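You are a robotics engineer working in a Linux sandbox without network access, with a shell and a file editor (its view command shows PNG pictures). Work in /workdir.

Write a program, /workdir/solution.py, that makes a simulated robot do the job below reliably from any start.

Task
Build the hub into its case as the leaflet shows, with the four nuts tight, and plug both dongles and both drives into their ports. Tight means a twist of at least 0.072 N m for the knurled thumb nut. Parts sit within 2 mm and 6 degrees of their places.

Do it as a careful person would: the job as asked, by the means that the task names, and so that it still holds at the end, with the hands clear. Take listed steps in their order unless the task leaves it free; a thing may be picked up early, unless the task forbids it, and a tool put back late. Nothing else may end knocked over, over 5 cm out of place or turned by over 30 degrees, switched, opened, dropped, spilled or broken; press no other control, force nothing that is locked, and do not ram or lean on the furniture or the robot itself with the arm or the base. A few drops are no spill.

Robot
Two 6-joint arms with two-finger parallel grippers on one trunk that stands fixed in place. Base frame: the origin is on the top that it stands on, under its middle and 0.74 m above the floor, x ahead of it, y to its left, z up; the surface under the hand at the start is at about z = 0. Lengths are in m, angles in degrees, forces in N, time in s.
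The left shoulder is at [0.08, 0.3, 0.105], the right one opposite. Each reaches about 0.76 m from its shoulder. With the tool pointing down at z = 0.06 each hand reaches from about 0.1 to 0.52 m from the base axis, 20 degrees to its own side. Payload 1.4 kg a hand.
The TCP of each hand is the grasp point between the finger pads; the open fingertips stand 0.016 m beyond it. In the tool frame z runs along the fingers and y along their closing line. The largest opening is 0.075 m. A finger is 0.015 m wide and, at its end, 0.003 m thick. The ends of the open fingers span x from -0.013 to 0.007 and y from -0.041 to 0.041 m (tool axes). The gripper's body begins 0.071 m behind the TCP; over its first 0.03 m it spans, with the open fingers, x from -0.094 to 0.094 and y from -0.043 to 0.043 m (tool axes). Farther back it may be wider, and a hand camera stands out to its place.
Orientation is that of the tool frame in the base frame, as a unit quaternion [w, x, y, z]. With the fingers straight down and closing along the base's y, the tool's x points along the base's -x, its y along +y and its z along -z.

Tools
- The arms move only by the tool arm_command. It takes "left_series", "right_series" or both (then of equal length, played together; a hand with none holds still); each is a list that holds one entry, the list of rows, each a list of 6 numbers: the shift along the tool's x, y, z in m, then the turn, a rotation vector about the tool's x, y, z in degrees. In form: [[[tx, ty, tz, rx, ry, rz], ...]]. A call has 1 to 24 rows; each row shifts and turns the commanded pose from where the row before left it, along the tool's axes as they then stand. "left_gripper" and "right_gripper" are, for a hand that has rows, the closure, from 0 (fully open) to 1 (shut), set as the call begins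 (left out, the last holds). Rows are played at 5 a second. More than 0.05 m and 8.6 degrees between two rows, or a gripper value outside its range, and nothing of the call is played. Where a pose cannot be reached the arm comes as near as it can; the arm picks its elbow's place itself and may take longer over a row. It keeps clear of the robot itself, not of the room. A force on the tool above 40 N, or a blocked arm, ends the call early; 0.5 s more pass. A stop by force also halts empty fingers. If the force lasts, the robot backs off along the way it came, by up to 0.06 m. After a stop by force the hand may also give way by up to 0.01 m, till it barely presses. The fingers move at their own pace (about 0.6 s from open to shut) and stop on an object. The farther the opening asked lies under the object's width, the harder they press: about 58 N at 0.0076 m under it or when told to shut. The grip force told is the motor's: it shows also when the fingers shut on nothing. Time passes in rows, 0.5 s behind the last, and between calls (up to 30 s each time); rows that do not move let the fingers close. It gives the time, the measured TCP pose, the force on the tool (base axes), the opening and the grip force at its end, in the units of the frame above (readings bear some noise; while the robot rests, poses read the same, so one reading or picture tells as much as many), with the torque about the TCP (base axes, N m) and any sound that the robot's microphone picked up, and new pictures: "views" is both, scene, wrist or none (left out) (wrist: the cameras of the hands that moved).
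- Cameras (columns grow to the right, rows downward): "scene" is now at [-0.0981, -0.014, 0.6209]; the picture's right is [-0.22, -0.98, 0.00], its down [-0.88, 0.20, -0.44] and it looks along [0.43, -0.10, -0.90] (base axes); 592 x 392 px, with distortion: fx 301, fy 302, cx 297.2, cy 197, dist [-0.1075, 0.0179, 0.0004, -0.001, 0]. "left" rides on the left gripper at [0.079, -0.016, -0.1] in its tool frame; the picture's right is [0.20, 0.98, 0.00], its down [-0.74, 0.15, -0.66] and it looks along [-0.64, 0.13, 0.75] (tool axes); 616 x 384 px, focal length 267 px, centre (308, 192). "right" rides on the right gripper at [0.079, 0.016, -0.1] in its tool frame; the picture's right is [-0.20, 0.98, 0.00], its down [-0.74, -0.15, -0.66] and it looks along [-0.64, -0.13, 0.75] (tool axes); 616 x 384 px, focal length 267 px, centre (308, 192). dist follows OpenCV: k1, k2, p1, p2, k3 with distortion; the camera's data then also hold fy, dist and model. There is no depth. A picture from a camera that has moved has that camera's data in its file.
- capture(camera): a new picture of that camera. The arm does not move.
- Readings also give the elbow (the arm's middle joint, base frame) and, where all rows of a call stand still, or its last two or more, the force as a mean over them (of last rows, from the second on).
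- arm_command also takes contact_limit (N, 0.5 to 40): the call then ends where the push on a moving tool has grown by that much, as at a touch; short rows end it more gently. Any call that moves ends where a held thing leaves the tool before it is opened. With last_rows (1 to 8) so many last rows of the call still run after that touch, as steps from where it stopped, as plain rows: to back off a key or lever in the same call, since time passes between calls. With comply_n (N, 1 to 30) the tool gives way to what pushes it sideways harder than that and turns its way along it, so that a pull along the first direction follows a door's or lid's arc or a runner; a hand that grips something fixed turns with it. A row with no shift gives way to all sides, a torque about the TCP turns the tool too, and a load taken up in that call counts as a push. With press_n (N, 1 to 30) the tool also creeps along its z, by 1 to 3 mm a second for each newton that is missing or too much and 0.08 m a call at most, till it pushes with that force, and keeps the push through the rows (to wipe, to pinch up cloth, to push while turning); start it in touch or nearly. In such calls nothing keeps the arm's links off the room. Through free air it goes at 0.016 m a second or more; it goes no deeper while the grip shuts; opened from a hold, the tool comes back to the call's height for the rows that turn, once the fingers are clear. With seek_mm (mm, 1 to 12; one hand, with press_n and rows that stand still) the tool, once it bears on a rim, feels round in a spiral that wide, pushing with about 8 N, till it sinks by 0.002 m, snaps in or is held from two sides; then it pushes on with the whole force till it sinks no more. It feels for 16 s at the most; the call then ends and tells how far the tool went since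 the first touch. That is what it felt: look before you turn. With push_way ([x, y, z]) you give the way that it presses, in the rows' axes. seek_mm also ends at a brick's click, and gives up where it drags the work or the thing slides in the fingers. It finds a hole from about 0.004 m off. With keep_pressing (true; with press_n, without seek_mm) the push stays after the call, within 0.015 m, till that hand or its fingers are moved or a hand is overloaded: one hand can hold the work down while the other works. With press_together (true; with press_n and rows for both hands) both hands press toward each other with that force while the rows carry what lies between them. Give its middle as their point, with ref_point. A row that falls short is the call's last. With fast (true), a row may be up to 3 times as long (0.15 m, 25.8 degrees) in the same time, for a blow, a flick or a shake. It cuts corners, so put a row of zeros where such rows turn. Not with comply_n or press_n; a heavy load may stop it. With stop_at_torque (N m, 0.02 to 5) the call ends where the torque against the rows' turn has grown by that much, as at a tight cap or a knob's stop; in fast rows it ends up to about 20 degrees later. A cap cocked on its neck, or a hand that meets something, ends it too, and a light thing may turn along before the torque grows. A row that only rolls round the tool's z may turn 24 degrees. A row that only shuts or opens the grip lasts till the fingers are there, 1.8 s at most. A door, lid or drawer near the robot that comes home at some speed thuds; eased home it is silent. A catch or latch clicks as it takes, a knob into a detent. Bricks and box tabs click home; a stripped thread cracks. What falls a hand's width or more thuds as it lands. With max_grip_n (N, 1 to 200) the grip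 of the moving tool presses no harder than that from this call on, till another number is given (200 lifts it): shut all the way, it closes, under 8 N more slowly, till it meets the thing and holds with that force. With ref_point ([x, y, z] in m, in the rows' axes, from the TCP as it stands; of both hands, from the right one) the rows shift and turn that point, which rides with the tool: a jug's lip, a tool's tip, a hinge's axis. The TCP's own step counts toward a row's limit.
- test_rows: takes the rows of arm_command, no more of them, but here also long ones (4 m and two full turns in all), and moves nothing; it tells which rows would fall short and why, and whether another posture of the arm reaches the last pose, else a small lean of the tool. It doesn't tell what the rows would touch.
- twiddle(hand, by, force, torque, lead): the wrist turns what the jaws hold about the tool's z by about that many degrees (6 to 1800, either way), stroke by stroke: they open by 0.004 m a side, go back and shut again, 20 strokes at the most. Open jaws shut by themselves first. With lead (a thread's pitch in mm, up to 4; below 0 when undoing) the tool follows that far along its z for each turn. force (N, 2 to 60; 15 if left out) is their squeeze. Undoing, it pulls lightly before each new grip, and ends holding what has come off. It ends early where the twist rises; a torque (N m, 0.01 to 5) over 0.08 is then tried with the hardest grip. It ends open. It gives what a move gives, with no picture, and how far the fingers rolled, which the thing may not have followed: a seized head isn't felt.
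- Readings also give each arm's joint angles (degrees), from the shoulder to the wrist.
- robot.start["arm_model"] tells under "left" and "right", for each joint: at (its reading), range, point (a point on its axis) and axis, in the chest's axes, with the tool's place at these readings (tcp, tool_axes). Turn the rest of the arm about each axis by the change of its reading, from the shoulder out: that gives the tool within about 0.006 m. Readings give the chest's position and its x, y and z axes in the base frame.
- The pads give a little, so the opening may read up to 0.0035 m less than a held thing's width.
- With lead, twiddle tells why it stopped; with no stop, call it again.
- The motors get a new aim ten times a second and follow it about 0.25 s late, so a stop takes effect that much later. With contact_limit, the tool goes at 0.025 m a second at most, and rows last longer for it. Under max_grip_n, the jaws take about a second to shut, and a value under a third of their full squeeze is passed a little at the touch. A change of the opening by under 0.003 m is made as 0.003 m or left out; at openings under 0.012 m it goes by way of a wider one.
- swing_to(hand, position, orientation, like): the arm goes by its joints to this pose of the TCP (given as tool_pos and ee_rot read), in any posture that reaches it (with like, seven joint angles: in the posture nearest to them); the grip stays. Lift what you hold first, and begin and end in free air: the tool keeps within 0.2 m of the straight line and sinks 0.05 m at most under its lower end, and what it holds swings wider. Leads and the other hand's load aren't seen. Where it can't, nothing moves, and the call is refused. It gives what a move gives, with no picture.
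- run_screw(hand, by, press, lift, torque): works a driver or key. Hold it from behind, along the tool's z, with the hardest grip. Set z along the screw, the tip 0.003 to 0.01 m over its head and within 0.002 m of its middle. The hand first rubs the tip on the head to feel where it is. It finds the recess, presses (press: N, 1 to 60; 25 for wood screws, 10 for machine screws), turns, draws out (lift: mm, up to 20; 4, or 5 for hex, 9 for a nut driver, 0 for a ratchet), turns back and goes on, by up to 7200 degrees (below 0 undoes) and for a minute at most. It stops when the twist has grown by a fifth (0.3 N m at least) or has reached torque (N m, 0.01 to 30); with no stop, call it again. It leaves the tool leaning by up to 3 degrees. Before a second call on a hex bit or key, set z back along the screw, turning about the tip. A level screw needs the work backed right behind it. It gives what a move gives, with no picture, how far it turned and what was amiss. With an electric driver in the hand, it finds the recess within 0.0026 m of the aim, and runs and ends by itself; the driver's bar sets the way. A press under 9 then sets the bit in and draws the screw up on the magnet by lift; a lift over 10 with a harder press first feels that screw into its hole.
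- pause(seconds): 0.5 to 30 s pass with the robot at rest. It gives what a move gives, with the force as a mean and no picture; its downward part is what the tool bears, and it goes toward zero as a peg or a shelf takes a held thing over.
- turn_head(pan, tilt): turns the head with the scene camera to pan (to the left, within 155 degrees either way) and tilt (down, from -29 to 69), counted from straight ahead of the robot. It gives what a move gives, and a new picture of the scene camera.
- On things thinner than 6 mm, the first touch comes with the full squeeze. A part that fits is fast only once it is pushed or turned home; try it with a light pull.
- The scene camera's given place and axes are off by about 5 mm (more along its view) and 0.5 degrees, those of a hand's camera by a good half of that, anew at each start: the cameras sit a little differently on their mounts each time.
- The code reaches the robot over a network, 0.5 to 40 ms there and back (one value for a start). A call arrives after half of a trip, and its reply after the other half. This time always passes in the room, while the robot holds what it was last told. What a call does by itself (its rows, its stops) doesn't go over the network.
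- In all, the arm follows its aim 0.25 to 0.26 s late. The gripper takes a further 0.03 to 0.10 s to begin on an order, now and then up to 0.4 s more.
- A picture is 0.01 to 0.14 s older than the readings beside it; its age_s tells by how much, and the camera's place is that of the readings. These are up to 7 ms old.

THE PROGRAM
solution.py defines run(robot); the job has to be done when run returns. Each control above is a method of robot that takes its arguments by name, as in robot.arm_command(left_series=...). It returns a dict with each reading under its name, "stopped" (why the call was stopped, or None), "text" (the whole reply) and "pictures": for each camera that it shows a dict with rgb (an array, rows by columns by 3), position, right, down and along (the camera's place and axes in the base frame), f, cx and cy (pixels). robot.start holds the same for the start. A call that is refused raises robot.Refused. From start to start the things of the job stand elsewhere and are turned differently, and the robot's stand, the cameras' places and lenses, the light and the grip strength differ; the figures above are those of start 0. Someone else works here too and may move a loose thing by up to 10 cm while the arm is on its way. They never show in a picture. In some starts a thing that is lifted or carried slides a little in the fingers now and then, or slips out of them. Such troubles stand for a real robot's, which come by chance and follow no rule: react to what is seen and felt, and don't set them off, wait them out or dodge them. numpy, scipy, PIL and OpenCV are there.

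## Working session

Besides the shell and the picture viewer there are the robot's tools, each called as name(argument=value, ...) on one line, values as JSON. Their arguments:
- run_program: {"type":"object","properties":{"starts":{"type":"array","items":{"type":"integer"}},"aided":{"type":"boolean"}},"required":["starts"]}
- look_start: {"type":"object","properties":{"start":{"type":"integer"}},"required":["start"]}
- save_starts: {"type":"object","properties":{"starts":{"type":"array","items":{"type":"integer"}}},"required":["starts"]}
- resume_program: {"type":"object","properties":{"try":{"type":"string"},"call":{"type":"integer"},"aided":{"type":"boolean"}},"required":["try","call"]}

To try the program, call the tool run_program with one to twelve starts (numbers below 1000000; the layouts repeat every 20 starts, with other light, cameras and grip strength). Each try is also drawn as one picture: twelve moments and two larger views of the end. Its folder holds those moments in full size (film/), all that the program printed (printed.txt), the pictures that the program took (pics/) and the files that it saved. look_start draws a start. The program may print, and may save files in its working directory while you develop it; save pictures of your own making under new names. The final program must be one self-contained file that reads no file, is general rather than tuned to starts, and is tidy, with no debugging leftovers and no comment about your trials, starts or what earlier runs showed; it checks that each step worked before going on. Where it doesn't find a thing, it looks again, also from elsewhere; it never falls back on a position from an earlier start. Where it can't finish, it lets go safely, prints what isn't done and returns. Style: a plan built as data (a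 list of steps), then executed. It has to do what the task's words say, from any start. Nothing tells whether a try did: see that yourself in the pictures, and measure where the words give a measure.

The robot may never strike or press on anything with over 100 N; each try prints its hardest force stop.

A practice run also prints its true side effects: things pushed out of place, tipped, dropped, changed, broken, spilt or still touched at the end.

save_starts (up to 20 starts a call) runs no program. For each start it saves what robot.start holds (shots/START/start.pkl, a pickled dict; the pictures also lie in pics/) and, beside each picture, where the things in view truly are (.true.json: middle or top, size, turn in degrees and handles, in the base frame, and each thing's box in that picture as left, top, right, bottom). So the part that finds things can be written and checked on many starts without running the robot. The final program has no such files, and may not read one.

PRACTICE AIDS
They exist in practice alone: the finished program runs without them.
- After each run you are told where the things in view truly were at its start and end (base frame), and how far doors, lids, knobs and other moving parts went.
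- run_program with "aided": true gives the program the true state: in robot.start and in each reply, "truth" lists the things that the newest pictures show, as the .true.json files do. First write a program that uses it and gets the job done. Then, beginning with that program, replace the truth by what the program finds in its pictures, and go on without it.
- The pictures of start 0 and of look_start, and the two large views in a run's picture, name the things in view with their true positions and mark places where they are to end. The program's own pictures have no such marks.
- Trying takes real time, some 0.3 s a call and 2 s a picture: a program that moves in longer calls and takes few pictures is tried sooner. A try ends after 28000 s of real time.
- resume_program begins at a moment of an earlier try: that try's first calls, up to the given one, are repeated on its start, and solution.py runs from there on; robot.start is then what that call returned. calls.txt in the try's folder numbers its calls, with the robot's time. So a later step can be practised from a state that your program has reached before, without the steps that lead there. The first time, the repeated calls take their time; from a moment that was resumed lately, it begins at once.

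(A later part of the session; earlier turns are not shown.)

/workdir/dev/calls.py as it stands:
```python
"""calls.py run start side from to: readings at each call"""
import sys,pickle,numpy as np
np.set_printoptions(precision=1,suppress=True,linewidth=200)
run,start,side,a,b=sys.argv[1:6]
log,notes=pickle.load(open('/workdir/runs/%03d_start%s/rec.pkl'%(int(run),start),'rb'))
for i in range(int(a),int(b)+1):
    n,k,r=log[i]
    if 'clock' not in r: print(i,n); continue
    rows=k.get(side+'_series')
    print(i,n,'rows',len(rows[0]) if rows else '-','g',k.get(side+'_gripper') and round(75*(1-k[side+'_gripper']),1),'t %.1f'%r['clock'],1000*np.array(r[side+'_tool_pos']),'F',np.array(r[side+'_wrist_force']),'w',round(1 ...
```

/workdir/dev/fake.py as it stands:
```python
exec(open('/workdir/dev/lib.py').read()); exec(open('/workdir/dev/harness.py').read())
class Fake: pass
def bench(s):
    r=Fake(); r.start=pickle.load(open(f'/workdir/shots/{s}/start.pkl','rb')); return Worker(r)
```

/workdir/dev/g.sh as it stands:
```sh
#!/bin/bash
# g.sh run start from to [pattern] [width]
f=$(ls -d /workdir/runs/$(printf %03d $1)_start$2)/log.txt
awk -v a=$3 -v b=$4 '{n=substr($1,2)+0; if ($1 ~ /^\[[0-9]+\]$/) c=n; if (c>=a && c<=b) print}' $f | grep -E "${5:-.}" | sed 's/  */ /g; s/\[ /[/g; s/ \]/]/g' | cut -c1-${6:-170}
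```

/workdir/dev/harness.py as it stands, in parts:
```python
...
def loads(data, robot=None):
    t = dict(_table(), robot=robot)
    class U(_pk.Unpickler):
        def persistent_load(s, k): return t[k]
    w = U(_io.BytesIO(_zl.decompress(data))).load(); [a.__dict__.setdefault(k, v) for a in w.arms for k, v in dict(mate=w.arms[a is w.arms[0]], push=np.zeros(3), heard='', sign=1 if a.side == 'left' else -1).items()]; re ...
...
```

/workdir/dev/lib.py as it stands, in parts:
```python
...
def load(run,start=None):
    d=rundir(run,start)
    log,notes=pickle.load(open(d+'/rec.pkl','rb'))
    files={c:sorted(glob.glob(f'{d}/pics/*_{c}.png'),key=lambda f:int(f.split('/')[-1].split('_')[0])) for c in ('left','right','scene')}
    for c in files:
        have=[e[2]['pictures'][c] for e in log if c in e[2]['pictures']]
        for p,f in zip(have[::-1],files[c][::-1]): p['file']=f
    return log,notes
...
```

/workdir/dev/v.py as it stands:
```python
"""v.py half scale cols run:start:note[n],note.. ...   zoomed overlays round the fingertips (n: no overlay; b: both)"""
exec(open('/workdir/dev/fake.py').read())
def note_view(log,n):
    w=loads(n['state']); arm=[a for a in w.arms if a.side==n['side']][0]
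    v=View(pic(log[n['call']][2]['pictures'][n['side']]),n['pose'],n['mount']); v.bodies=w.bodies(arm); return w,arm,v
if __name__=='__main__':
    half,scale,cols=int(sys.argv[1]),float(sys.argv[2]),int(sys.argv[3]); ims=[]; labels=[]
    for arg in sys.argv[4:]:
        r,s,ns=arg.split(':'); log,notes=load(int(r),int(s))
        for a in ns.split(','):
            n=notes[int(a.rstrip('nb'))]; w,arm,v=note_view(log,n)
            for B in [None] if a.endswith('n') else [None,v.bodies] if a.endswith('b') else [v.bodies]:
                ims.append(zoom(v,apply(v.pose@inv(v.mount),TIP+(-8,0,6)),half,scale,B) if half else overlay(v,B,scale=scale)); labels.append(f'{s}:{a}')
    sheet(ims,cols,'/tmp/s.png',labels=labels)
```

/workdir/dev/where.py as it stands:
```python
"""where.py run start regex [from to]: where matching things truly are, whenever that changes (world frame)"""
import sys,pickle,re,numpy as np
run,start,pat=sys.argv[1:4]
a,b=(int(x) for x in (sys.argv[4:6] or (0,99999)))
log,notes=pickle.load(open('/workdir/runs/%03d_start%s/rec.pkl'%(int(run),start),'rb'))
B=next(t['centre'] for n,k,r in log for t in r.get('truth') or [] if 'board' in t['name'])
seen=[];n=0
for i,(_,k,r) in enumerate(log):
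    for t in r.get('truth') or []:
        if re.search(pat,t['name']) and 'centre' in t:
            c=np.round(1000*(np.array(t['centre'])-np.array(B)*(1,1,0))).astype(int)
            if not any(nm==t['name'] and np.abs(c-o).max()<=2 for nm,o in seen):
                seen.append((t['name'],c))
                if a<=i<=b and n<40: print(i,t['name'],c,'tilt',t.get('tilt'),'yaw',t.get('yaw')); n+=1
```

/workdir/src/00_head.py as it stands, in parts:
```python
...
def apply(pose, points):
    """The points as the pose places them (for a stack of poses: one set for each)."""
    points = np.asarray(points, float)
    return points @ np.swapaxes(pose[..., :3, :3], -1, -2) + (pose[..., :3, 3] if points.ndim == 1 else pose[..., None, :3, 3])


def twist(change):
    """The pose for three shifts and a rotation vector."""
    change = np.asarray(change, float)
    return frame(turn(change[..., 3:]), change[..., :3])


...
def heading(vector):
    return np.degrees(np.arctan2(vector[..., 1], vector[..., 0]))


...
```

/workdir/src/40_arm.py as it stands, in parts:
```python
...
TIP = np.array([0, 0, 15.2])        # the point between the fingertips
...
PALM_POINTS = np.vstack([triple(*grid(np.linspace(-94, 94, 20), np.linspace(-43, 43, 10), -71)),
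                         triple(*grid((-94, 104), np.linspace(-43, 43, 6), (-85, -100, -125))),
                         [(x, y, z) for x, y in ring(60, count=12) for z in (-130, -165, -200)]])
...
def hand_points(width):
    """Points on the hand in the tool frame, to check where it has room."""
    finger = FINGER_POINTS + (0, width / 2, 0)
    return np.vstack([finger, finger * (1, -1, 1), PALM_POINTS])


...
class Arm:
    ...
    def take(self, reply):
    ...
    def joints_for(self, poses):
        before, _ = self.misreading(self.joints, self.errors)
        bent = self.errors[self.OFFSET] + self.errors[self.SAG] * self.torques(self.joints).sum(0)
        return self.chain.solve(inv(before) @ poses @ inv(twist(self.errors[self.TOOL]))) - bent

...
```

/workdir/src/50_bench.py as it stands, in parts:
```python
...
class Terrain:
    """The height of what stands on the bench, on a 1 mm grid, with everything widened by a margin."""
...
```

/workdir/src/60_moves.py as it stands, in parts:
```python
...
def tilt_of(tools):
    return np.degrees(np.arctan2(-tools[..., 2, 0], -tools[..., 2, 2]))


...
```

```bash
cd /workdir && export OMP_NUM_THREADS=1; dev/g.sh 34 29 957 1000 "." 190; python dev/calls.py 34 29 left 957 996 | cut -c1-110
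```

```text
[957] tight 0.35 0.08 [0.1 0.09 0.09 0.08 0.03 0.11 0.06 0.09 0.11 0.15 0.15 0.34] 63
[958] grip 18.3 18.4 0.1
[961] look right note 228 placed share 0.83 n 627 [0.55 0.22 0.7 -0.12 -0.04 0.01] [0.03 -0.09 0. 0. 0. -0.99]
[961] locate nut note 229 share 0.91 n 44 [12.91 -23.75 60.36] [-0.12 0.14 -0.24 0. 0. 0.]
[961] confirm 0.91 44 [-0.12 0.14 -0.24]
[961] CHECKPOINT 13
[961] STEP 13 screw nut [23.4 23.4 29.1]
[961] pick nut left [36.42 241.9 4.55] lean 180.0 yaw,tilt [-0. 38.] -> [-125. 50. 17.11] [-150. -38.] merit -29.05
[967] look left note 230 placed share 0.62 n 348 [-0.55 0.23 0.35 -0.07 0.01 -0.17] [0. 0. 0. 0. 0. 0.]
[967] locate nut note 231 share 0.68 n 95 [36.72 241.61 4.55] [0.3 0.29 0. 0. 0. 0.]
[971] grip 8 11.0 27.9
[973] look left note 232 placed share 0.52 n 262 [-0.88 -0.89 -0.13 -0.58 0.15 -0.04] [0. 0. 0. 0. 0. 0.]
[973] load note 233 share 0.49 n 38 [1.87 0.01 13.18] [1.78 -0.01 -0.16 0. -0.12 -0.]
[977] look left note 234 placed share 0.78 n 717 [-0.66 -0.83 -0.3 -0.07 0.14 0.2] [0.25 -0.31 0. 0. 0. -0.92]
[977] load note 235 share 0.61 n 41 [1.77 0.03 13.12] [0.04 -0.01 -0.11 0. -0.01 -0.]
[980] grip 19.0 18.9 0.1
[981] pick nut left [-126.29 50.34 16.2] lean 90.0 yaw,tilt [30.21 -38.] -> [-125. 50. 18.5] [-60. 38.] merit -9.44
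[985] look left note 236 placed share 0.47 n 598 [-0.04 -0.08 -0.5 -0.04 0.01 0.02] [-0.37 0.7 0. 0. 0. 0.88]
[985] locate nut note 237 share 0.58 n 28 [-126.05 48.07 16.2] [-2.08 0. -0.94 0. 1.38 0.]
[991] grip 8 10.4 21.9
[993] look left note 238 placed share 0.48 n 566 [0.11 0.7 -0.99 0. 0.04 0.01] [0. 0.3 0. 0. 0. -0.32]
[993] load note 239 share 0.36 n 22 [-1.89 0. 12.2] [0. 0. -0.24 -0. -0. 0.]
[997] look left note 240 placed share 0.53 n 462 [1.63 0.32 1.76 0.1 0.01 0.08] [0.01 -0.02 0. 0. 0. -0.03]
[997] load note 241 share 0.38 n 18 [-1.89 0.01 12.2] [0. 0.01 0. 0.01 0. -0.]
957 arm_command rows - g None t 1920.0 [246.1 470.1 195.2] F [ 0.4 -0.2  0.6] w 18.2 0.0 
958 arm_command rows - g None t 1921.1 [246.1 470.2 195.2] F [0.9 0.  0.2] w 18.2 0.0 
959 arm_command rows - g None t 1922.1 [246.1 470.2 195.2] F [-0.4 -0.2  0.8] w 18.2 0.0 
960 arm_command rows - g None t 1923.3 [246.1 470.2 195.2] F [0.5 0.4 0.6] w 18.2 0.0 
961 capture
962 arm_command rows - g None t 1933.3 [246.1 470.2 195.3] F [-0.2 -0.6  0.9] w 18.2 0.1 
963 arm_command rows - g None t 1934.2 [246.1 470.2 195.3] F [ 0.4  0.3 -0.3] w 18.2 0.1 
964 arm_command rows 1 g None t 1935.0 [246.3 470.3 194.4] F [0.8 0.1 2.1] w 18.2 0.1 
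965 arm_command rows 24 g 20.0 t 1940.4 [401.3 183.2  64.5] F [-0.2 -1.   3.1] w 18.2 0.0 
966 arm_command rows 1 g 20.0 t 1941.1 [400.  182.3  44.9] F [0.1 0.8 2. ] w 18.2 0.1 
967 capture
968 arm_command rows 10 g None t 1943.9 [400.  181.6  37.8] F [-1.   1.1  0.2] w 18.2 0.1 
969 arm_command rows 11 g None t 1946.6 [400.8 179.9  27. ] F [ 0.5  0.5 -0.5] w 18.2 0.1 
970 arm_command rows 9 g None t 1949.0 [400.1 180.4  26.4] F [-0.6 -0.2 -0.3] w 21.2 0.1 
971 arm_command rows 1 g 8.0 t 1950.1 [400.1 180.8  26.4] F [ 1.  -0.1  0.6] w 11.0 27.9 
972 arm_command rows 3 g None t 1951.3 [401.3 180.4  26.1] F [ 1.2 -0.1  1.8] w 11.0 27.6 
973 capture
974 arm_command rows 6 g None t 1953.3 [399.3 182.9  38.8] F [-2.3  0.7 -2. ] w 11.0 27.8 
975 arm_command rows 24 g None t 1958.8 [276.8   9.9  47.7] F [ 1.6 -5.5  1.2] w 11.0 27.8 
976 arm_command rows 8 g None t 1960.9 [226.2 -21.8  43.8] F [ 0.2 -0.1  0.9] w 11.0 27.5 
977 capture
978 arm_command rows 10 g None t 1963.7 [224.6 -22.7  38.3] F [ 0.1 -0.2  0.1] w 11.0 27.8 
979 arm_command rows 4 g None t 1965.1 [224.2 -22.5  34.5] F [ 1.2  6.4 -0.4] w 11.0 27.8 
980 arm_command rows 1 g 19.0 t 1966.0 [225.5 -22.5  34.7] F [-0.2 -0.4  0.6] w 18.9 0.1 
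981 arm_command rows 5 g None t 1967.6 [225.2 -20.4  50.9] F [-0.5  0.1 -1.8] w 18.9 0.0 
982 arm_command rows 1 g None t 1969.6 [225.4 -19.6  51.3] F [-0.5  0.7 -0.5] w 18.9 0.1 
983 arm_command rows 24 g 20.0 t 1975.0 [240.6 -18.1  52.2] F [ 1.  -2.2  1.2] w 18.9 0.0 
984 arm_command rows 21 g 20.0 t 1979.8 [241.   -7.6  49.8] F [-0.1 -0.3  1.2] w 18.9 0.0 
985 capture
986 arm_command rows 10 g None t 1982.6 [240.9  -8.3  40.9] F [ 1.6 -1.6  0.2] w 18.9 0.0 
987 arm_command rows 9 g None t 1984.9 [242.1  -8.9  43.7] F [-1.1  0.8  0.2] w 18.9 0.0 
988 arm_command rows 9 g None t 1987.3 [243.   -9.9  43.9] F [-0.8  0.3 -0.1] w 18.9 0.1 
989 arm_command rows 11 g None t 1990.1 [242.3  -9.7  32. ] F [-1.5  0.4  2.2] w 18.9 0.0 
990 arm_command rows 9 g None t 1992.4 [241.8  -9.6  28.5] F [-1.2  2.1  1.5] w 18.9 0.1 
991 arm_command rows 1 g 8.0 t 1993.9 [241.7 -10.   28.8] F [-1.6  2.3  1.2] w 10.4 21.9 
992 arm_command rows 3 g None t 1995.0 [241.9 -10.5  28.3] F [-2.2  2.   2.4] w 10.4 22.2 
993 capture
994 arm_command rows 6 g None t 1997.2 [243.2 -11.6  35.1] F [-0.8  1.1 -1.3] w 10.4 22.3 
995 arm_command rows 24 g None t 2002.5 [238.9 -11.5  46. ] F [ 2.1 -3.3 -0.5] w 10.4 22.0 
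996 arm_command rows 2 g None t 2003.5 [238.8 -11.5  45.8] F [ 1.6 -1.6 -0.5] w 10.4 22.8 
```

```bash
cd /workdir && export OMP_NUM_THREADS=1; cat > /tmp/d.py <<'E'
exec(open('/workdir/dev/v.py').read().rsplit("\nif __"+"name__",1)[0])
log,notes=load(34,29)
w=loads(notes[235]['state']); a=w.arms[0]; a.load=None
for i in range(978,983): a.take(log[i][2])
T=a.pose; ter=Terrain([w.case],0.5); ter.heights[:,500:]=0; P=hand_points(19)
for c in (983,984,995):
    if c==995:
        for i in range(983,995): a.take(log[i][2])
        T=a.pose
    for k,row in enumerate(log[c][1]['left_series'][0]):
        T=T@twist(np.array(row)*(1000,1000,1000,1,1,1))
        q=apply(T,PALM_POINTS); near=np.linalg.norm(q[:,:2]-(-10,0),axis=1)<55
        print(c,k,apply(T,TIP).round(),'yaw %.0f tilt %.0f roll %.0f'%(heading(-T[:3,0]),tilt_of(T),np.degrees(np.arcsin(T[2,1]))),'lowest near case',q[near,2].min().round() if near.any() else None,PALM_POINTS[near][q[near,2].argmin()].round() if near.any() else '', a.joints_for(T).round())
E
python /tmp/d.py | sed 's/  */ /g; s/\[ /[/g; s/ \]/]/g' | awk 'NR%2==1'; python dev/v.py 0 0.8 2 34:29:234n,236n
```

```text
983 0 [-126. 53. 31.] yaw -150 tilt -38 roll -1 lowest near case None [83. 34. 92. 68. 125. -62.]
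983 2 [-126. 53. 31.] yaw -141 tilt -35 roll 2 lowest near case None [82. 35. 88. 70. 122. -56.]
983 4 [-125. 52. 30.] yaw -132 tilt -32 roll 4 lowest near case None [80. 37. 84. 73. 118. -50.]
983 6 [-125. 52. 30.] yaw -123 tilt -29 roll 5 lowest near case None [77. 38. 80. 75. 115. -45.]
983 8 [-124. 52. 29.] yaw -114 tilt -26 roll 6 lowest near case None [75. 40. 76. 77. 112. -39.]
983 10 [-124. 52. 29.] yaw -106 tilt -23 roll 6 lowest near case None [73. 41. 73. 78. 108. -33.]
983 12 [-123. 52. 28.] yaw -98 tilt -21 roll 6 lowest near case None [71. 42. 70. 80. 105. -27.]
983 14 [-123. 52. 28.] yaw -89 tilt -19 roll 5 lowest near case None [69. 43. 68. 81. 102. -21.]
983 16 [-123. 53. 28.] yaw -81 tilt -17 roll 4 lowest near case None [66. 44. 66. 82. 99. -15.]
983 18 [-123. 53. 27.] yaw -72 tilt -16 roll 3 lowest near case 92.0 [-74. 43. -71.] [64. 44. 65. 83. 96. -9.]
983 20 [-122. 53. 27.] yaw -64 tilt -15 roll 2 lowest near case 87.0 [-94. 33. -71.] [62. 45. 64. 83. 93. -3.]
983 22 [-122. 53. 27.] yaw -56 tilt -15 roll 0 lowest near case 86.0 [-94. 14. -71.] [59. 45. 64. 83. 90. 2.]
984 0 [-122. 54. 26.] yaw -47 tilt -15 roll -1 lowest near case 84.0 [-94. 43. -71.] [57. 44. 65. 82. 87. 8.]
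984 2 [-122. 54. 26.] yaw -39 tilt -16 roll -2 lowest near case 81.0 [-94. 43. -71.] [55. 44. 67. 81. 84. 14.]
984 4 [-123. 55. 26.] yaw -30 tilt -18 roll -4 lowest near case 77.0 [-94. 43. -71.] [52. 43. 69. 80. 81. 20.]
984 6 [-123. 55. 26.] yaw -22 tilt -19 roll -4 lowest near case 73.0 [-94. 33. -71.] [50. 42. 72. 79. 78. 26.]
984 8 [-123. 55. 25.] yaw -13 tilt -22 roll -5 lowest near case 70.0 [-94. 14. -71.] [48. 40. 75. 77. 75. 32.]
984 10 [-124. 56. 25.] yaw -5 tilt -24 roll -5 lowest near case 66.0 [-94. -5. -71.] [46. 39. 78. 75. 71. 38.]
984 12 [-124. 56. 25.] yaw 4 tilt -27 roll -4 lowest near case 61.0 [-94. -24. -71.] [44. 38. 82. 73. 68. 44.]
984 14 [-124. 56. 25.] yaw 12 tilt -30 roll -3 lowest near case 56.0 [-94. -43. -71.] [42. 36. 86. 70. 65. 50.]
984 16 [-125. 57. 25.] yaw 21 tilt -33 roll -2 lowest near case 69.0 [-54. -43. -71.] [40. 34. 91. 68. 61. 56.]
984 18 [-125. 57. 25.] yaw 31 tilt -36 roll 1 lowest near case 142.0 [-0. -60. -130.] [38. 33. 95. 65. 58. 63.]
984 20 [-126. 57. 25.] yaw 31 tilt -36 roll 1 lowest near case 142.0 [-0. -60. -130.] [38. 33. 95. 65. 58. 63.]Traceback (most recent call last):
  File "/tmp/d.py", line 8, in <module>
    for i in range(983,995): a.take(log[i][2])
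                             ~~~~~~^^^^^^^^^^^
  File "/workdir/src/40_arm.py", line 112, in take
    w, x, y, z = reply[f'{self.side}_ee_rot']
                 ~~~~~^^^^^^^^^^^^^^^^^^^^^^^
KeyError: 'left_ee_rot'
```

View /tmp/s.png

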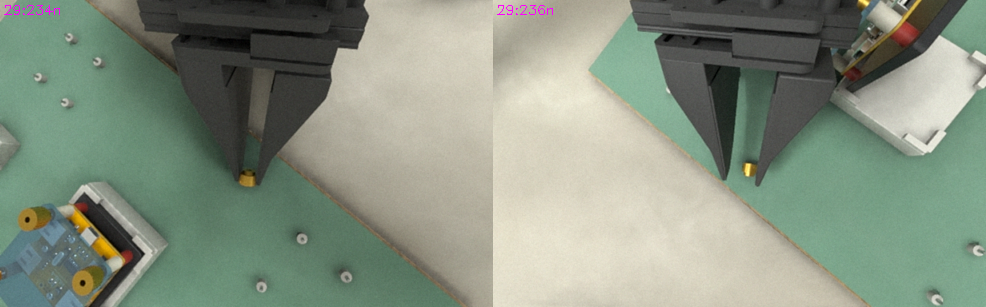

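```bash
cd /workdir && export OMP_NUM_THREADS=1; dev/g.sh 34 34 0 113 "identify long" 170; dev/g.sh 34 34 352 545 "pick|RETRY|identify|confirm|down|pecked|STEP|blocked" 160; python dev/where.py 34 34 "long spacer" 0 420 | head -20; dev/g.sh 34 37 100 420 "MISSING|RETRY|!|pick l|identify nut" 200 | head -20
```

```text
[47] identify long spacer [-50.61 79.8 16.25] | 0 0.66 0.72 [-50.78 78.79 16.25] 0 | 90 0.19 0.30 [-50.85 79.46 13.95] 55
[54] identify long spacer [-58.01 135.06 16.25] | 0 0.91 0.87 [-58.48 133. 16.25] 0 | 90 0.48 0.50 [-56.12 132.86 13.95] 89
[61] identify long spacer [-96.75 -4.02 16.25] | 0 0.85 0.92 [-96. -3.06 16.25] 0 | 90 0.07 0.41 [-96.18 -2.81 13.95] 37
[103] identify long spacer [-154.58 -178.85 6.05] | 0 -0.26 0.68 [-144.12 -174.25 6.05] 0
[375] pecked [-0.19 -0.49 8.72] [-0.1 -0.3 0.]
[376] down [-0.36 -0.63 -7.82] [1.49 2.11 6.3]
[380] confirm 0.2 38 [0. 0. 0.]
[384] confirm 0.37 51 [0. 0. 0.]
[387] confirm 0.12 66 [0. 0. 0.]
[389] confirm 0.3 43 [0. 0. 0.]
[391] confirm 0.15 59 [0. 0. 0.]
[391] RETRY the long spacer is not at its seat
[402] identify long spacer [-10.01 -53.87 16.25] | 90 0.87 0.85 [-9.19 -54.6 13.95] -11 | 90 0.93 0.83 [-9.2 -54.63 13.95] 169
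[402] pick long spacer left [-58.48 133. 16.25] lean 0.0 yaw,tilt [-30. 10.] -> [-33.4 -23.4 47.1] [-90. 10.] merit -3.75
[425] pecked [0.59 0.4 0.4] [1.41 -2.09 4.]
[426] blocked [0.59 0.93 -0.05] [0.68 -0.41 0.54]
[433] pecked [0.03 0.99 1.14] [-2.01 1.19 2.9]
[434] blocked [0.06 1.45 0.45] [0.68 -0.1 0.23]
[439] pecked [-0.28 0.76 0.71] [-1.31 1.29 1.5]
[440] blocked [-0.29 1.04 0.26] [0.54 0.17 -0.08]
[447] pecked [-0.34 -1.44 11.86] [0.81 -2.3 1.4]
[448] down [-0.33 -1.08 -0.39] [3.11 -1.68 1.5]
[452] confirm 0.85 23 [-0.23 -0.02 -0.72]
[452] STEP 6 stack long spacer [-23.4 23.4 15.6]
[452] pick long spacer right [-96. -3.06 16.25] lean 0.0 yaw,tilt [45. 15.] -> [-33.4 23.4 47.1] [120. 15.] merit -4.01
[476] pecked [-0.2 0.13 9.6] [1.19 1.61 1.]
[477] down [-0.09 0.2 -0.64] [-0.21 1.7 1.8]
[481] confirm 0.63 32 [-0.26 -0.11 0.06]
[481] STEP 7 stack long spacer [23.4 -23.4 15.6]
[481] pick long spacer left [-50.78 78.79 16.25] lean 0.0 yaw,tilt [-45. 15.] -> [13.4 -23.4 47.1] [-90. 15.] merit -4.84
[504] pecked [1.07 0.92 0.51] [2.11 -1.69 5.8]
[505] blocked [0.88 0.56 -0.38] [0.64 -0.51 0.75]
[512] pecked [-0.25 -1.07 12.77] [2.52 -3.09 1.9]
[513] down [-0.29 -1.1 -0.06] [4.83 -4.57 4.4]
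[517] confirm 0.75 33 [0.13 0.05 -0.07]
[517] STEP 8 stack long spacer [23.4 23.4 15.6]
[517] pick long spacer right [-9.19 -54.6 13.95] lean 90.0 yaw,tilt [79.13 38.] -> [-125. 0. 16.93] [-60. -38.] merit -9.57
[542] pick long spacer left [-124.56 0.22 16.25] lean 0.0 yaw,tilt [-60. 10.] -> [13.4 23.4 47.1] [-0.51 10.] merit -4.1
10 long spacer [-58 133  16] tilt 0 yaw -151.0
10 long spacer [-51  79  16] tilt 0 yaw -159.0
10 long spacer [-96  -3  16] tilt 0 yaw -105.0
19 long spacer [-145 -178   16] tilt 0 yaw -46.0
214 long spacer [-58 133  19] tilt 1 yaw -151.0
214 long spacer [-96  -3  19] tilt 1 yaw -105.0
214 long spacer [-145 -178   20] tilt 1 yaw -46.0
231 long spacer [-51  79  20] tilt 1 yaw -159.0
358 long spacer [-136 -182   13] tilt 90 yaw -92.0
367 long spacer [-136 -180   28] tilt 88 yaw -89.0
368 long spacer [-32 -26  87] tilt 88 yaw -149.0
369 long spacer [-33 -24  80] tilt 87 yaw -149.0
371 long spacer [-33 -23  77] tilt 87 yaw -149.0
375 long spacer [-33 -24  65] tilt 87 yaw -149.0
377 long spacer [ -9 -54  13] tilt 90 yaw 170.0
417 long spacer [-60 134  27] tilt 1 yaw -143.0
418 long spacer [-30 -23  73] tilt 0 yaw 158.0
419 long spacer [-32 -23  70] tilt 1 yaw 158.0
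[144] identify nut [-39.79 283.73 4.55] | 180 -0.03 0.11 [-41.79 286.73 4.55] 0 | 56 -0.10 0.13 [-42.79 287.73 5.82] -30
[156] identify nut [153.44 -45.22 4.55] | 90 -0.12 0.33 [155.26 -45.31 6.] 4 | 90 0.04 0.27 [154.1 -47.12 6.] 102
[181] MISSING ['nut']
[305] pick long spacer left [-60.97 193.67 16.25] lean 0.0 yaw,tilt [-75. 10.] -> [-33.4 -23.4 47.1] [-90. 10.] merit -1.4
[330] pick long spacer left [-54.81 50.9 16.25] lean 0.0 yaw,tilt [-120. 2.5] -> [-33.4 23.4 47.1] [-165. 2.5] merit -2.04
[353] pick long spacer right [-62.27 -115.48 16.25] lean 0.0 yaw,tilt [60. 10.] -> [13.4 -23.4 47.1] [0. 10.] merit -2.81
[384] pick long spacer left [-123.19 198.71 16.25] lean 0.0 yaw,tilt [-90. -20.] -> [13.4 23.4 47.1] [45. -20.] merit -4.58
[388] ! arm_command None ["left hand out of reach, approached as far as the arm can: row 21 (row 21: the arm would meet the robot's body; short by 0.006 m and 0.0 degrees)"]
[389] RETRY the left arm did not get through
[401] identify nut [154.79 -49.65 4.55] | 0 -0.05 0.35 [150.68 -40.89 4.55] 0 | 90 -0.07 0.34 [150.11 -41.42 6.] 151
[419] identify nut [-39.49 284.43 4.55] | 90 -0.03 0.17 [-44.49 287.43 6.] 60 | 90 -0.06 0.18 [-42.49 287.43 6.] -30
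```

```bash
cd /workdir && wc -l src/*.py && cat dev/build.sh && cat src/00_head.py src/20_kit.py
```

```text
   92 src/00_head.py
   72 src/10_solids.py
  104 src/20_kit.py
  238 src/30_view.py
  299 src/40_arm.py
  191 src/50_bench.py
  161 src/60_moves.py
  151 src/65_find.py
  373 src/70_skills.py
   31 src/90_run.py
 1712 total
#!/bin/bash
# dev/build.sh [final | extra dev files ...]
cd /workdir
if [ "$1" = final ]; then cat src/*.py > solution.py; else cat src/*.py dev/harness.py "$@" > solution.py; fi
python -m py_compile solution.py && wc -l solution.py
import contextlib
import copy
import functools
import itertools

import cv2
import numpy as np
from scipy.spatial import ConvexHull
from scipy.spatial.transform import Rotation

# Lengths are in mm and angles in degrees, except in the calls to the robot. The world frame lies on the
# table under the middle of the kit's board, with x away from the robot, y to the left and z up.


class Trouble(Exception):
    """A step did not go as planned."""


# ---------------------------------------------------------------- poses

UP = np.array([0.0, 0.0, 1.0])
SIGNS = (-1, 1)


def frame(rot=np.eye(3), pos=(0, 0, 0)):
    """A pose as a 4 x 4 matrix; like most helpers here it also works on stacks."""
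    pose = np.zeros(np.broadcast_shapes(np.shape(rot)[:-2], np.shape(pos)[:-1]) + (4, 4))
    pose[..., :3, :3], pose[..., :3, 3], pose[..., 3, 3] = rot, pos, 1
    return pose


def triple(x, y, z):
    return np.stack(np.broadcast_arrays(x, y, z), -1).astype(float)


def turn(vector):
    vector = np.array(vector, float)
    return Rotation.from_rotvec(vector.reshape(-1, 3), degrees=True).as_matrix().reshape(vector.shape + (3,))


def shift(x=0.0, y=0.0, z=0.0):
    return frame(pos=triple(x, y, z))


def spin(x=0.0, y=0.0, z=0.0):
    return frame(turn(triple(x, y, z)))


def inv(pose):
    back = np.swapaxes(pose[..., :3, :3], -1, -2)
    return frame(back, -(back @ pose[..., :3, 3:])[..., 0])


def apply(pose, points):
    """The points as the pose places them (for a stack of poses: one set for each)."""
    points = np.asarray(points, float)
    return points @ np.swapaxes(pose[..., :3, :3], -1, -2) + (pose[..., :3, 3] if points.ndim == 1 else pose[..., None, :3, 3])


def twist(change):
    """The pose for three shifts and a rotation vector."""
    change = np.asarray(change, float)
    return frame(turn(change[..., 3:]), change[..., :3])


def twist_of(pose):
    return np.concatenate([pose[..., :3, 3], Rotation.from_matrix(pose[..., :3, :3]).as_rotvec(degrees=True)], -1)


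def unit(vector):
    return vector / (np.linalg.norm(vector, axis=-1, keepdims=True) + 1e-12)


def heading(vector):
    return np.degrees(np.arctan2(vector[..., 1], vector[..., 0]))


def angle_about(axis, first, second):
    """The turn about the axis that brings the first vector nearest to the second."""
    level = (first * second).sum(-1) - (first * axis).sum(-1) * (second * axis).sum(-1)
    return np.degrees(np.arctan2((np.cross(first, second) * axis).sum(-1), level))


def lean_of(pose):
    return np.degrees(np.arccos(np.clip(pose[..., 2, 2], -1, 1)))


def grid(*values):
    """Every combination of the values, as one flat array for each."""
    return [column.ravel() for column in np.meshgrid(*values, indexing='ij')]


# ---------------------------------------------------------------- the kit

GREEN, WOOD, TABLE, WHITE = (88, 128, 100), (140, 105, 65), (165, 155, 138), (165, 165, 158)
BLACK, AMBER, STEEL, GLASS = (44, 44, 48), (165, 124, 45), (160, 160, 160), (78, 112, 132)
RED, BLUE, BRASS, IVORY = (158, 66, 55), (48, 82, 140), (170, 130, 45), (225, 222, 205)
QUADRANTS = list(itertools.product(SIGNS, SIGNS))
BOARD = np.array([150.0, 220.0])    # half its size
MAT = 10.2                          # height of its top
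CASE = shift(-10, 0, 31.5)          # the middle of the case bottom's top face, in its nest
POSTS = [(23.4 * a, 23.4 * b) for a, b in QUADRANTS]
POST_TIP = 28.5                     # over the case bottom


class Kind:
    """A sort of part: its shape about the point where it is gripped, and how it may be gripped.

    `widths` are its sizes along the axes on which the fingers may close. The fingertips go `depth` under that point,
    and the jaws are told to close to `squeeze` under its width. `rests` are the leans of its z axis at which it stays.
    Some of its `core` has to come between the fingers.
    """

    def __init__(self, name, colour, solids, widths, depth, squeeze, rests=(0,)):
        self.name, self.colour, self.widths, self.depth, self.squeeze = name, colour, widths, depth, squeeze
        self.solids = self.dim = self.shaded = self.lying = solids  # as it looks upright, under the hand, in it, and on its side
        self.points = np.vstack([solid.dotted(5) for solid in solids] + [solid.points for solid in solids])
        self.radius, self.core = np.linalg.norm(self.points, axis=1).max(), self.points
        self.rests, self.heights = np.array(rests), -apply(spin(x=rests), self.points)[..., 2].min(1)
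        self.is_round, self.flips, self.front = len(rests) > 1, len(rests) == 2, None


def tube(name, length, sections, dark, light, depth, squeeze, rests):
    """A round part with a bore, from sections of (radius, bottom, top)."""
    def solids(side, end):
        return ([prism(ring(radius), low, high, side, top=end, bottom=end) for radius, low, high in sections]
                + [prism(ring(1.5, count=12), -length / 2 - 0.05, length / 2 + 0.05, np.multiply(end, 0.35))])
    kind = Kind(name, light, solids(dark, light), {0: 2 * sections[0][0], 2: length}, depth, squeeze, rests)
    kind.dim, kind.shaded, kind.lying = solids(dark, dark), solids(dark, np.multiply(light, 0.45)), solids(light, dark)
    kind.core = np.outer(np.linspace(-length / 2, length / 2, 13), UP)
    return kind


def plug(name, length, width, colour):
    """A USB plug along x with a label on its back, gripped 8 mm from its rear end."""
    front = length - 8
    solids = [soft_box((-8, front), (-width / 2, width / 2), (-3.5, 3.5), 1.5, colour),
              box((-4, -0.6), (-2.6, 2.6), (3.45, 3.55), STEEL), box((front, front + 12), (-6, 6), (2.05, 2.25), STEEL),
              box((front, front + 11.9), (-5.9, 5.9), (-2.25, 2.05), STEEL, sharp=False)]
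    kind = Kind(name, colour, solids, {1: width}, 3.5, 9)
    kind.front = front
    return kind


SHORT = tube('short spacer', 8, [(3.75, -4, 4)], (112, 46, 38), RED, 2.0, 5, (0, 90))
LONG = tube('long spacer', 12, [(3.75, -6, 6)], (140, 143, 125), IVORY, 0.0, 5, (0, 90))
NUT = tube('nut', 9, [(6, -1.5, 4.5), (4, -4.5, -1.5)], (120, 95, 28), BRASS, 2.0, 4, (0, 56.3, 90, 180))
HUB = Kind('hub', AMBER,
           [prism(rounded(27, 2.5), -0.8, 0.8, AMBER), box((-27, -18), (-4, 4), (0.8, 4.8), AMBER, top=STEEL, sharp=False),
            box((-20, 20), (-12, 12), (0.8, 6), AMBER, sharp=False)]
           + [box((11.85 * a - 6.8, 11.85 * a + 6.8), (13 * b, 27 * b), (0.8, 6.5), AMBER, top=STEEL) for a, b in QUADRANTS],
           {0: 54, 1: 54}, 4.5, 4)
COVER = Kind('cover', GLASS, [prism(rounded(29, 3), -1.5, 1.5, GLASS)], {0: 58, 1: 58}, 4.5, 4)
DONGLE = plug('dongle', 20, 14.8, BLACK)
RED_DRIVE = plug('red drive', 44, 15.9, RED)
BLUE_DRIVE = plug('blue drive', 44, 15.9, BLUE)

# The parts for which the board has a stand, and how they lie there.
PEGS = list(itertools.product((-115, -72), (-141, -105, 105, 141)))
STANDS = ([(SHORT, shift(x, y, 19)) for x, y in PEGS[:4]]
          + [(HUB, shift(0, 135, 24.8)), (COVER, shift(0, -135, 25.5))]
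          + [(kind, shift(82 - kind.front, y, 22.5))
             for kind, y in ((DONGLE, 110), (DONGLE, -110), (BLUE_DRIVE, 155), (RED_DRIVE, -155))])
SPARE_STANDS = [(LONG, shift(x, y, 21)) for x, y in PEGS[4:]]


class Part(Body):
    def __init__(self, kind, pose):
        super().__init__(kind.lying if abs(pose[2, 2]) < 0.3 else kind.solids, pose)
        self.kind = kind

    def hold(self, pose):
        self.pose, self.held, self.solids = pose, True, self.kind.shaded


def make_board():
    """The board with its nest, pegs and stands; first the slab, whose edge is bevelled."""
    slab = [(a * (BOARD[0] - inset), b * (BOARD[1] - inset), z) for a, b in QUADRANTS for inset, z in ((2.5, MAT - 0.05), (0, 7), (0, 0))]
    solids = [Solid(slab, WOOD, sharp=False), box((-147.5, 147.5), (-217.4, 217.4), (MAT - 0.05, MAT), GREEN),
              box((-45.8, 25.8), (-35.8, 35.8), (MAT, 25.9), WHITE),
              box((-16.7, 16.7), (118.3, 151.7), (MAT, 24), WHITE), box((-16.7, 16.7), (-151, -119), (MAT, 24), WHITE)]
    for a, b in QUADRANTS:
        solids.append(box((-10 + 18.3 * a, -10 + 35.8 * a), (31.6 * b, 35.8 * b), (25.9, 29.8), WHITE))
        solids.append(box((-10 + 31.6 * a, -10 + 35.8 * a), (18.3 * b, 31.3 * b), (25.9, 29.8), WHITE))
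    solids += [prism(ring(3.3, x, y, 16), MAT, 15, WHITE) for x, y in PEGS]
    for b in SIGNS:
        solids += [box((x, 80.8), (b * y - 4.9, b * y + 4.9), (MAT, 19), WHITE) for x, y in ((39.2, 155), (63.4, 110))]
    return Body(solids)


def make_case():
    posts = [Solid([(*point, z) for radius, z in ((1.5, 0), (1.5, POST_TIP - 2), (0.5, POST_TIP)) for point in ring(radius, x, y, 12)],
                   (130, 135, 130), sharp=False) for x, y in POSTS]
    return Body([prism(rounded(31, 3), -5.5, 0, BLACK)] + posts, CASE)
```

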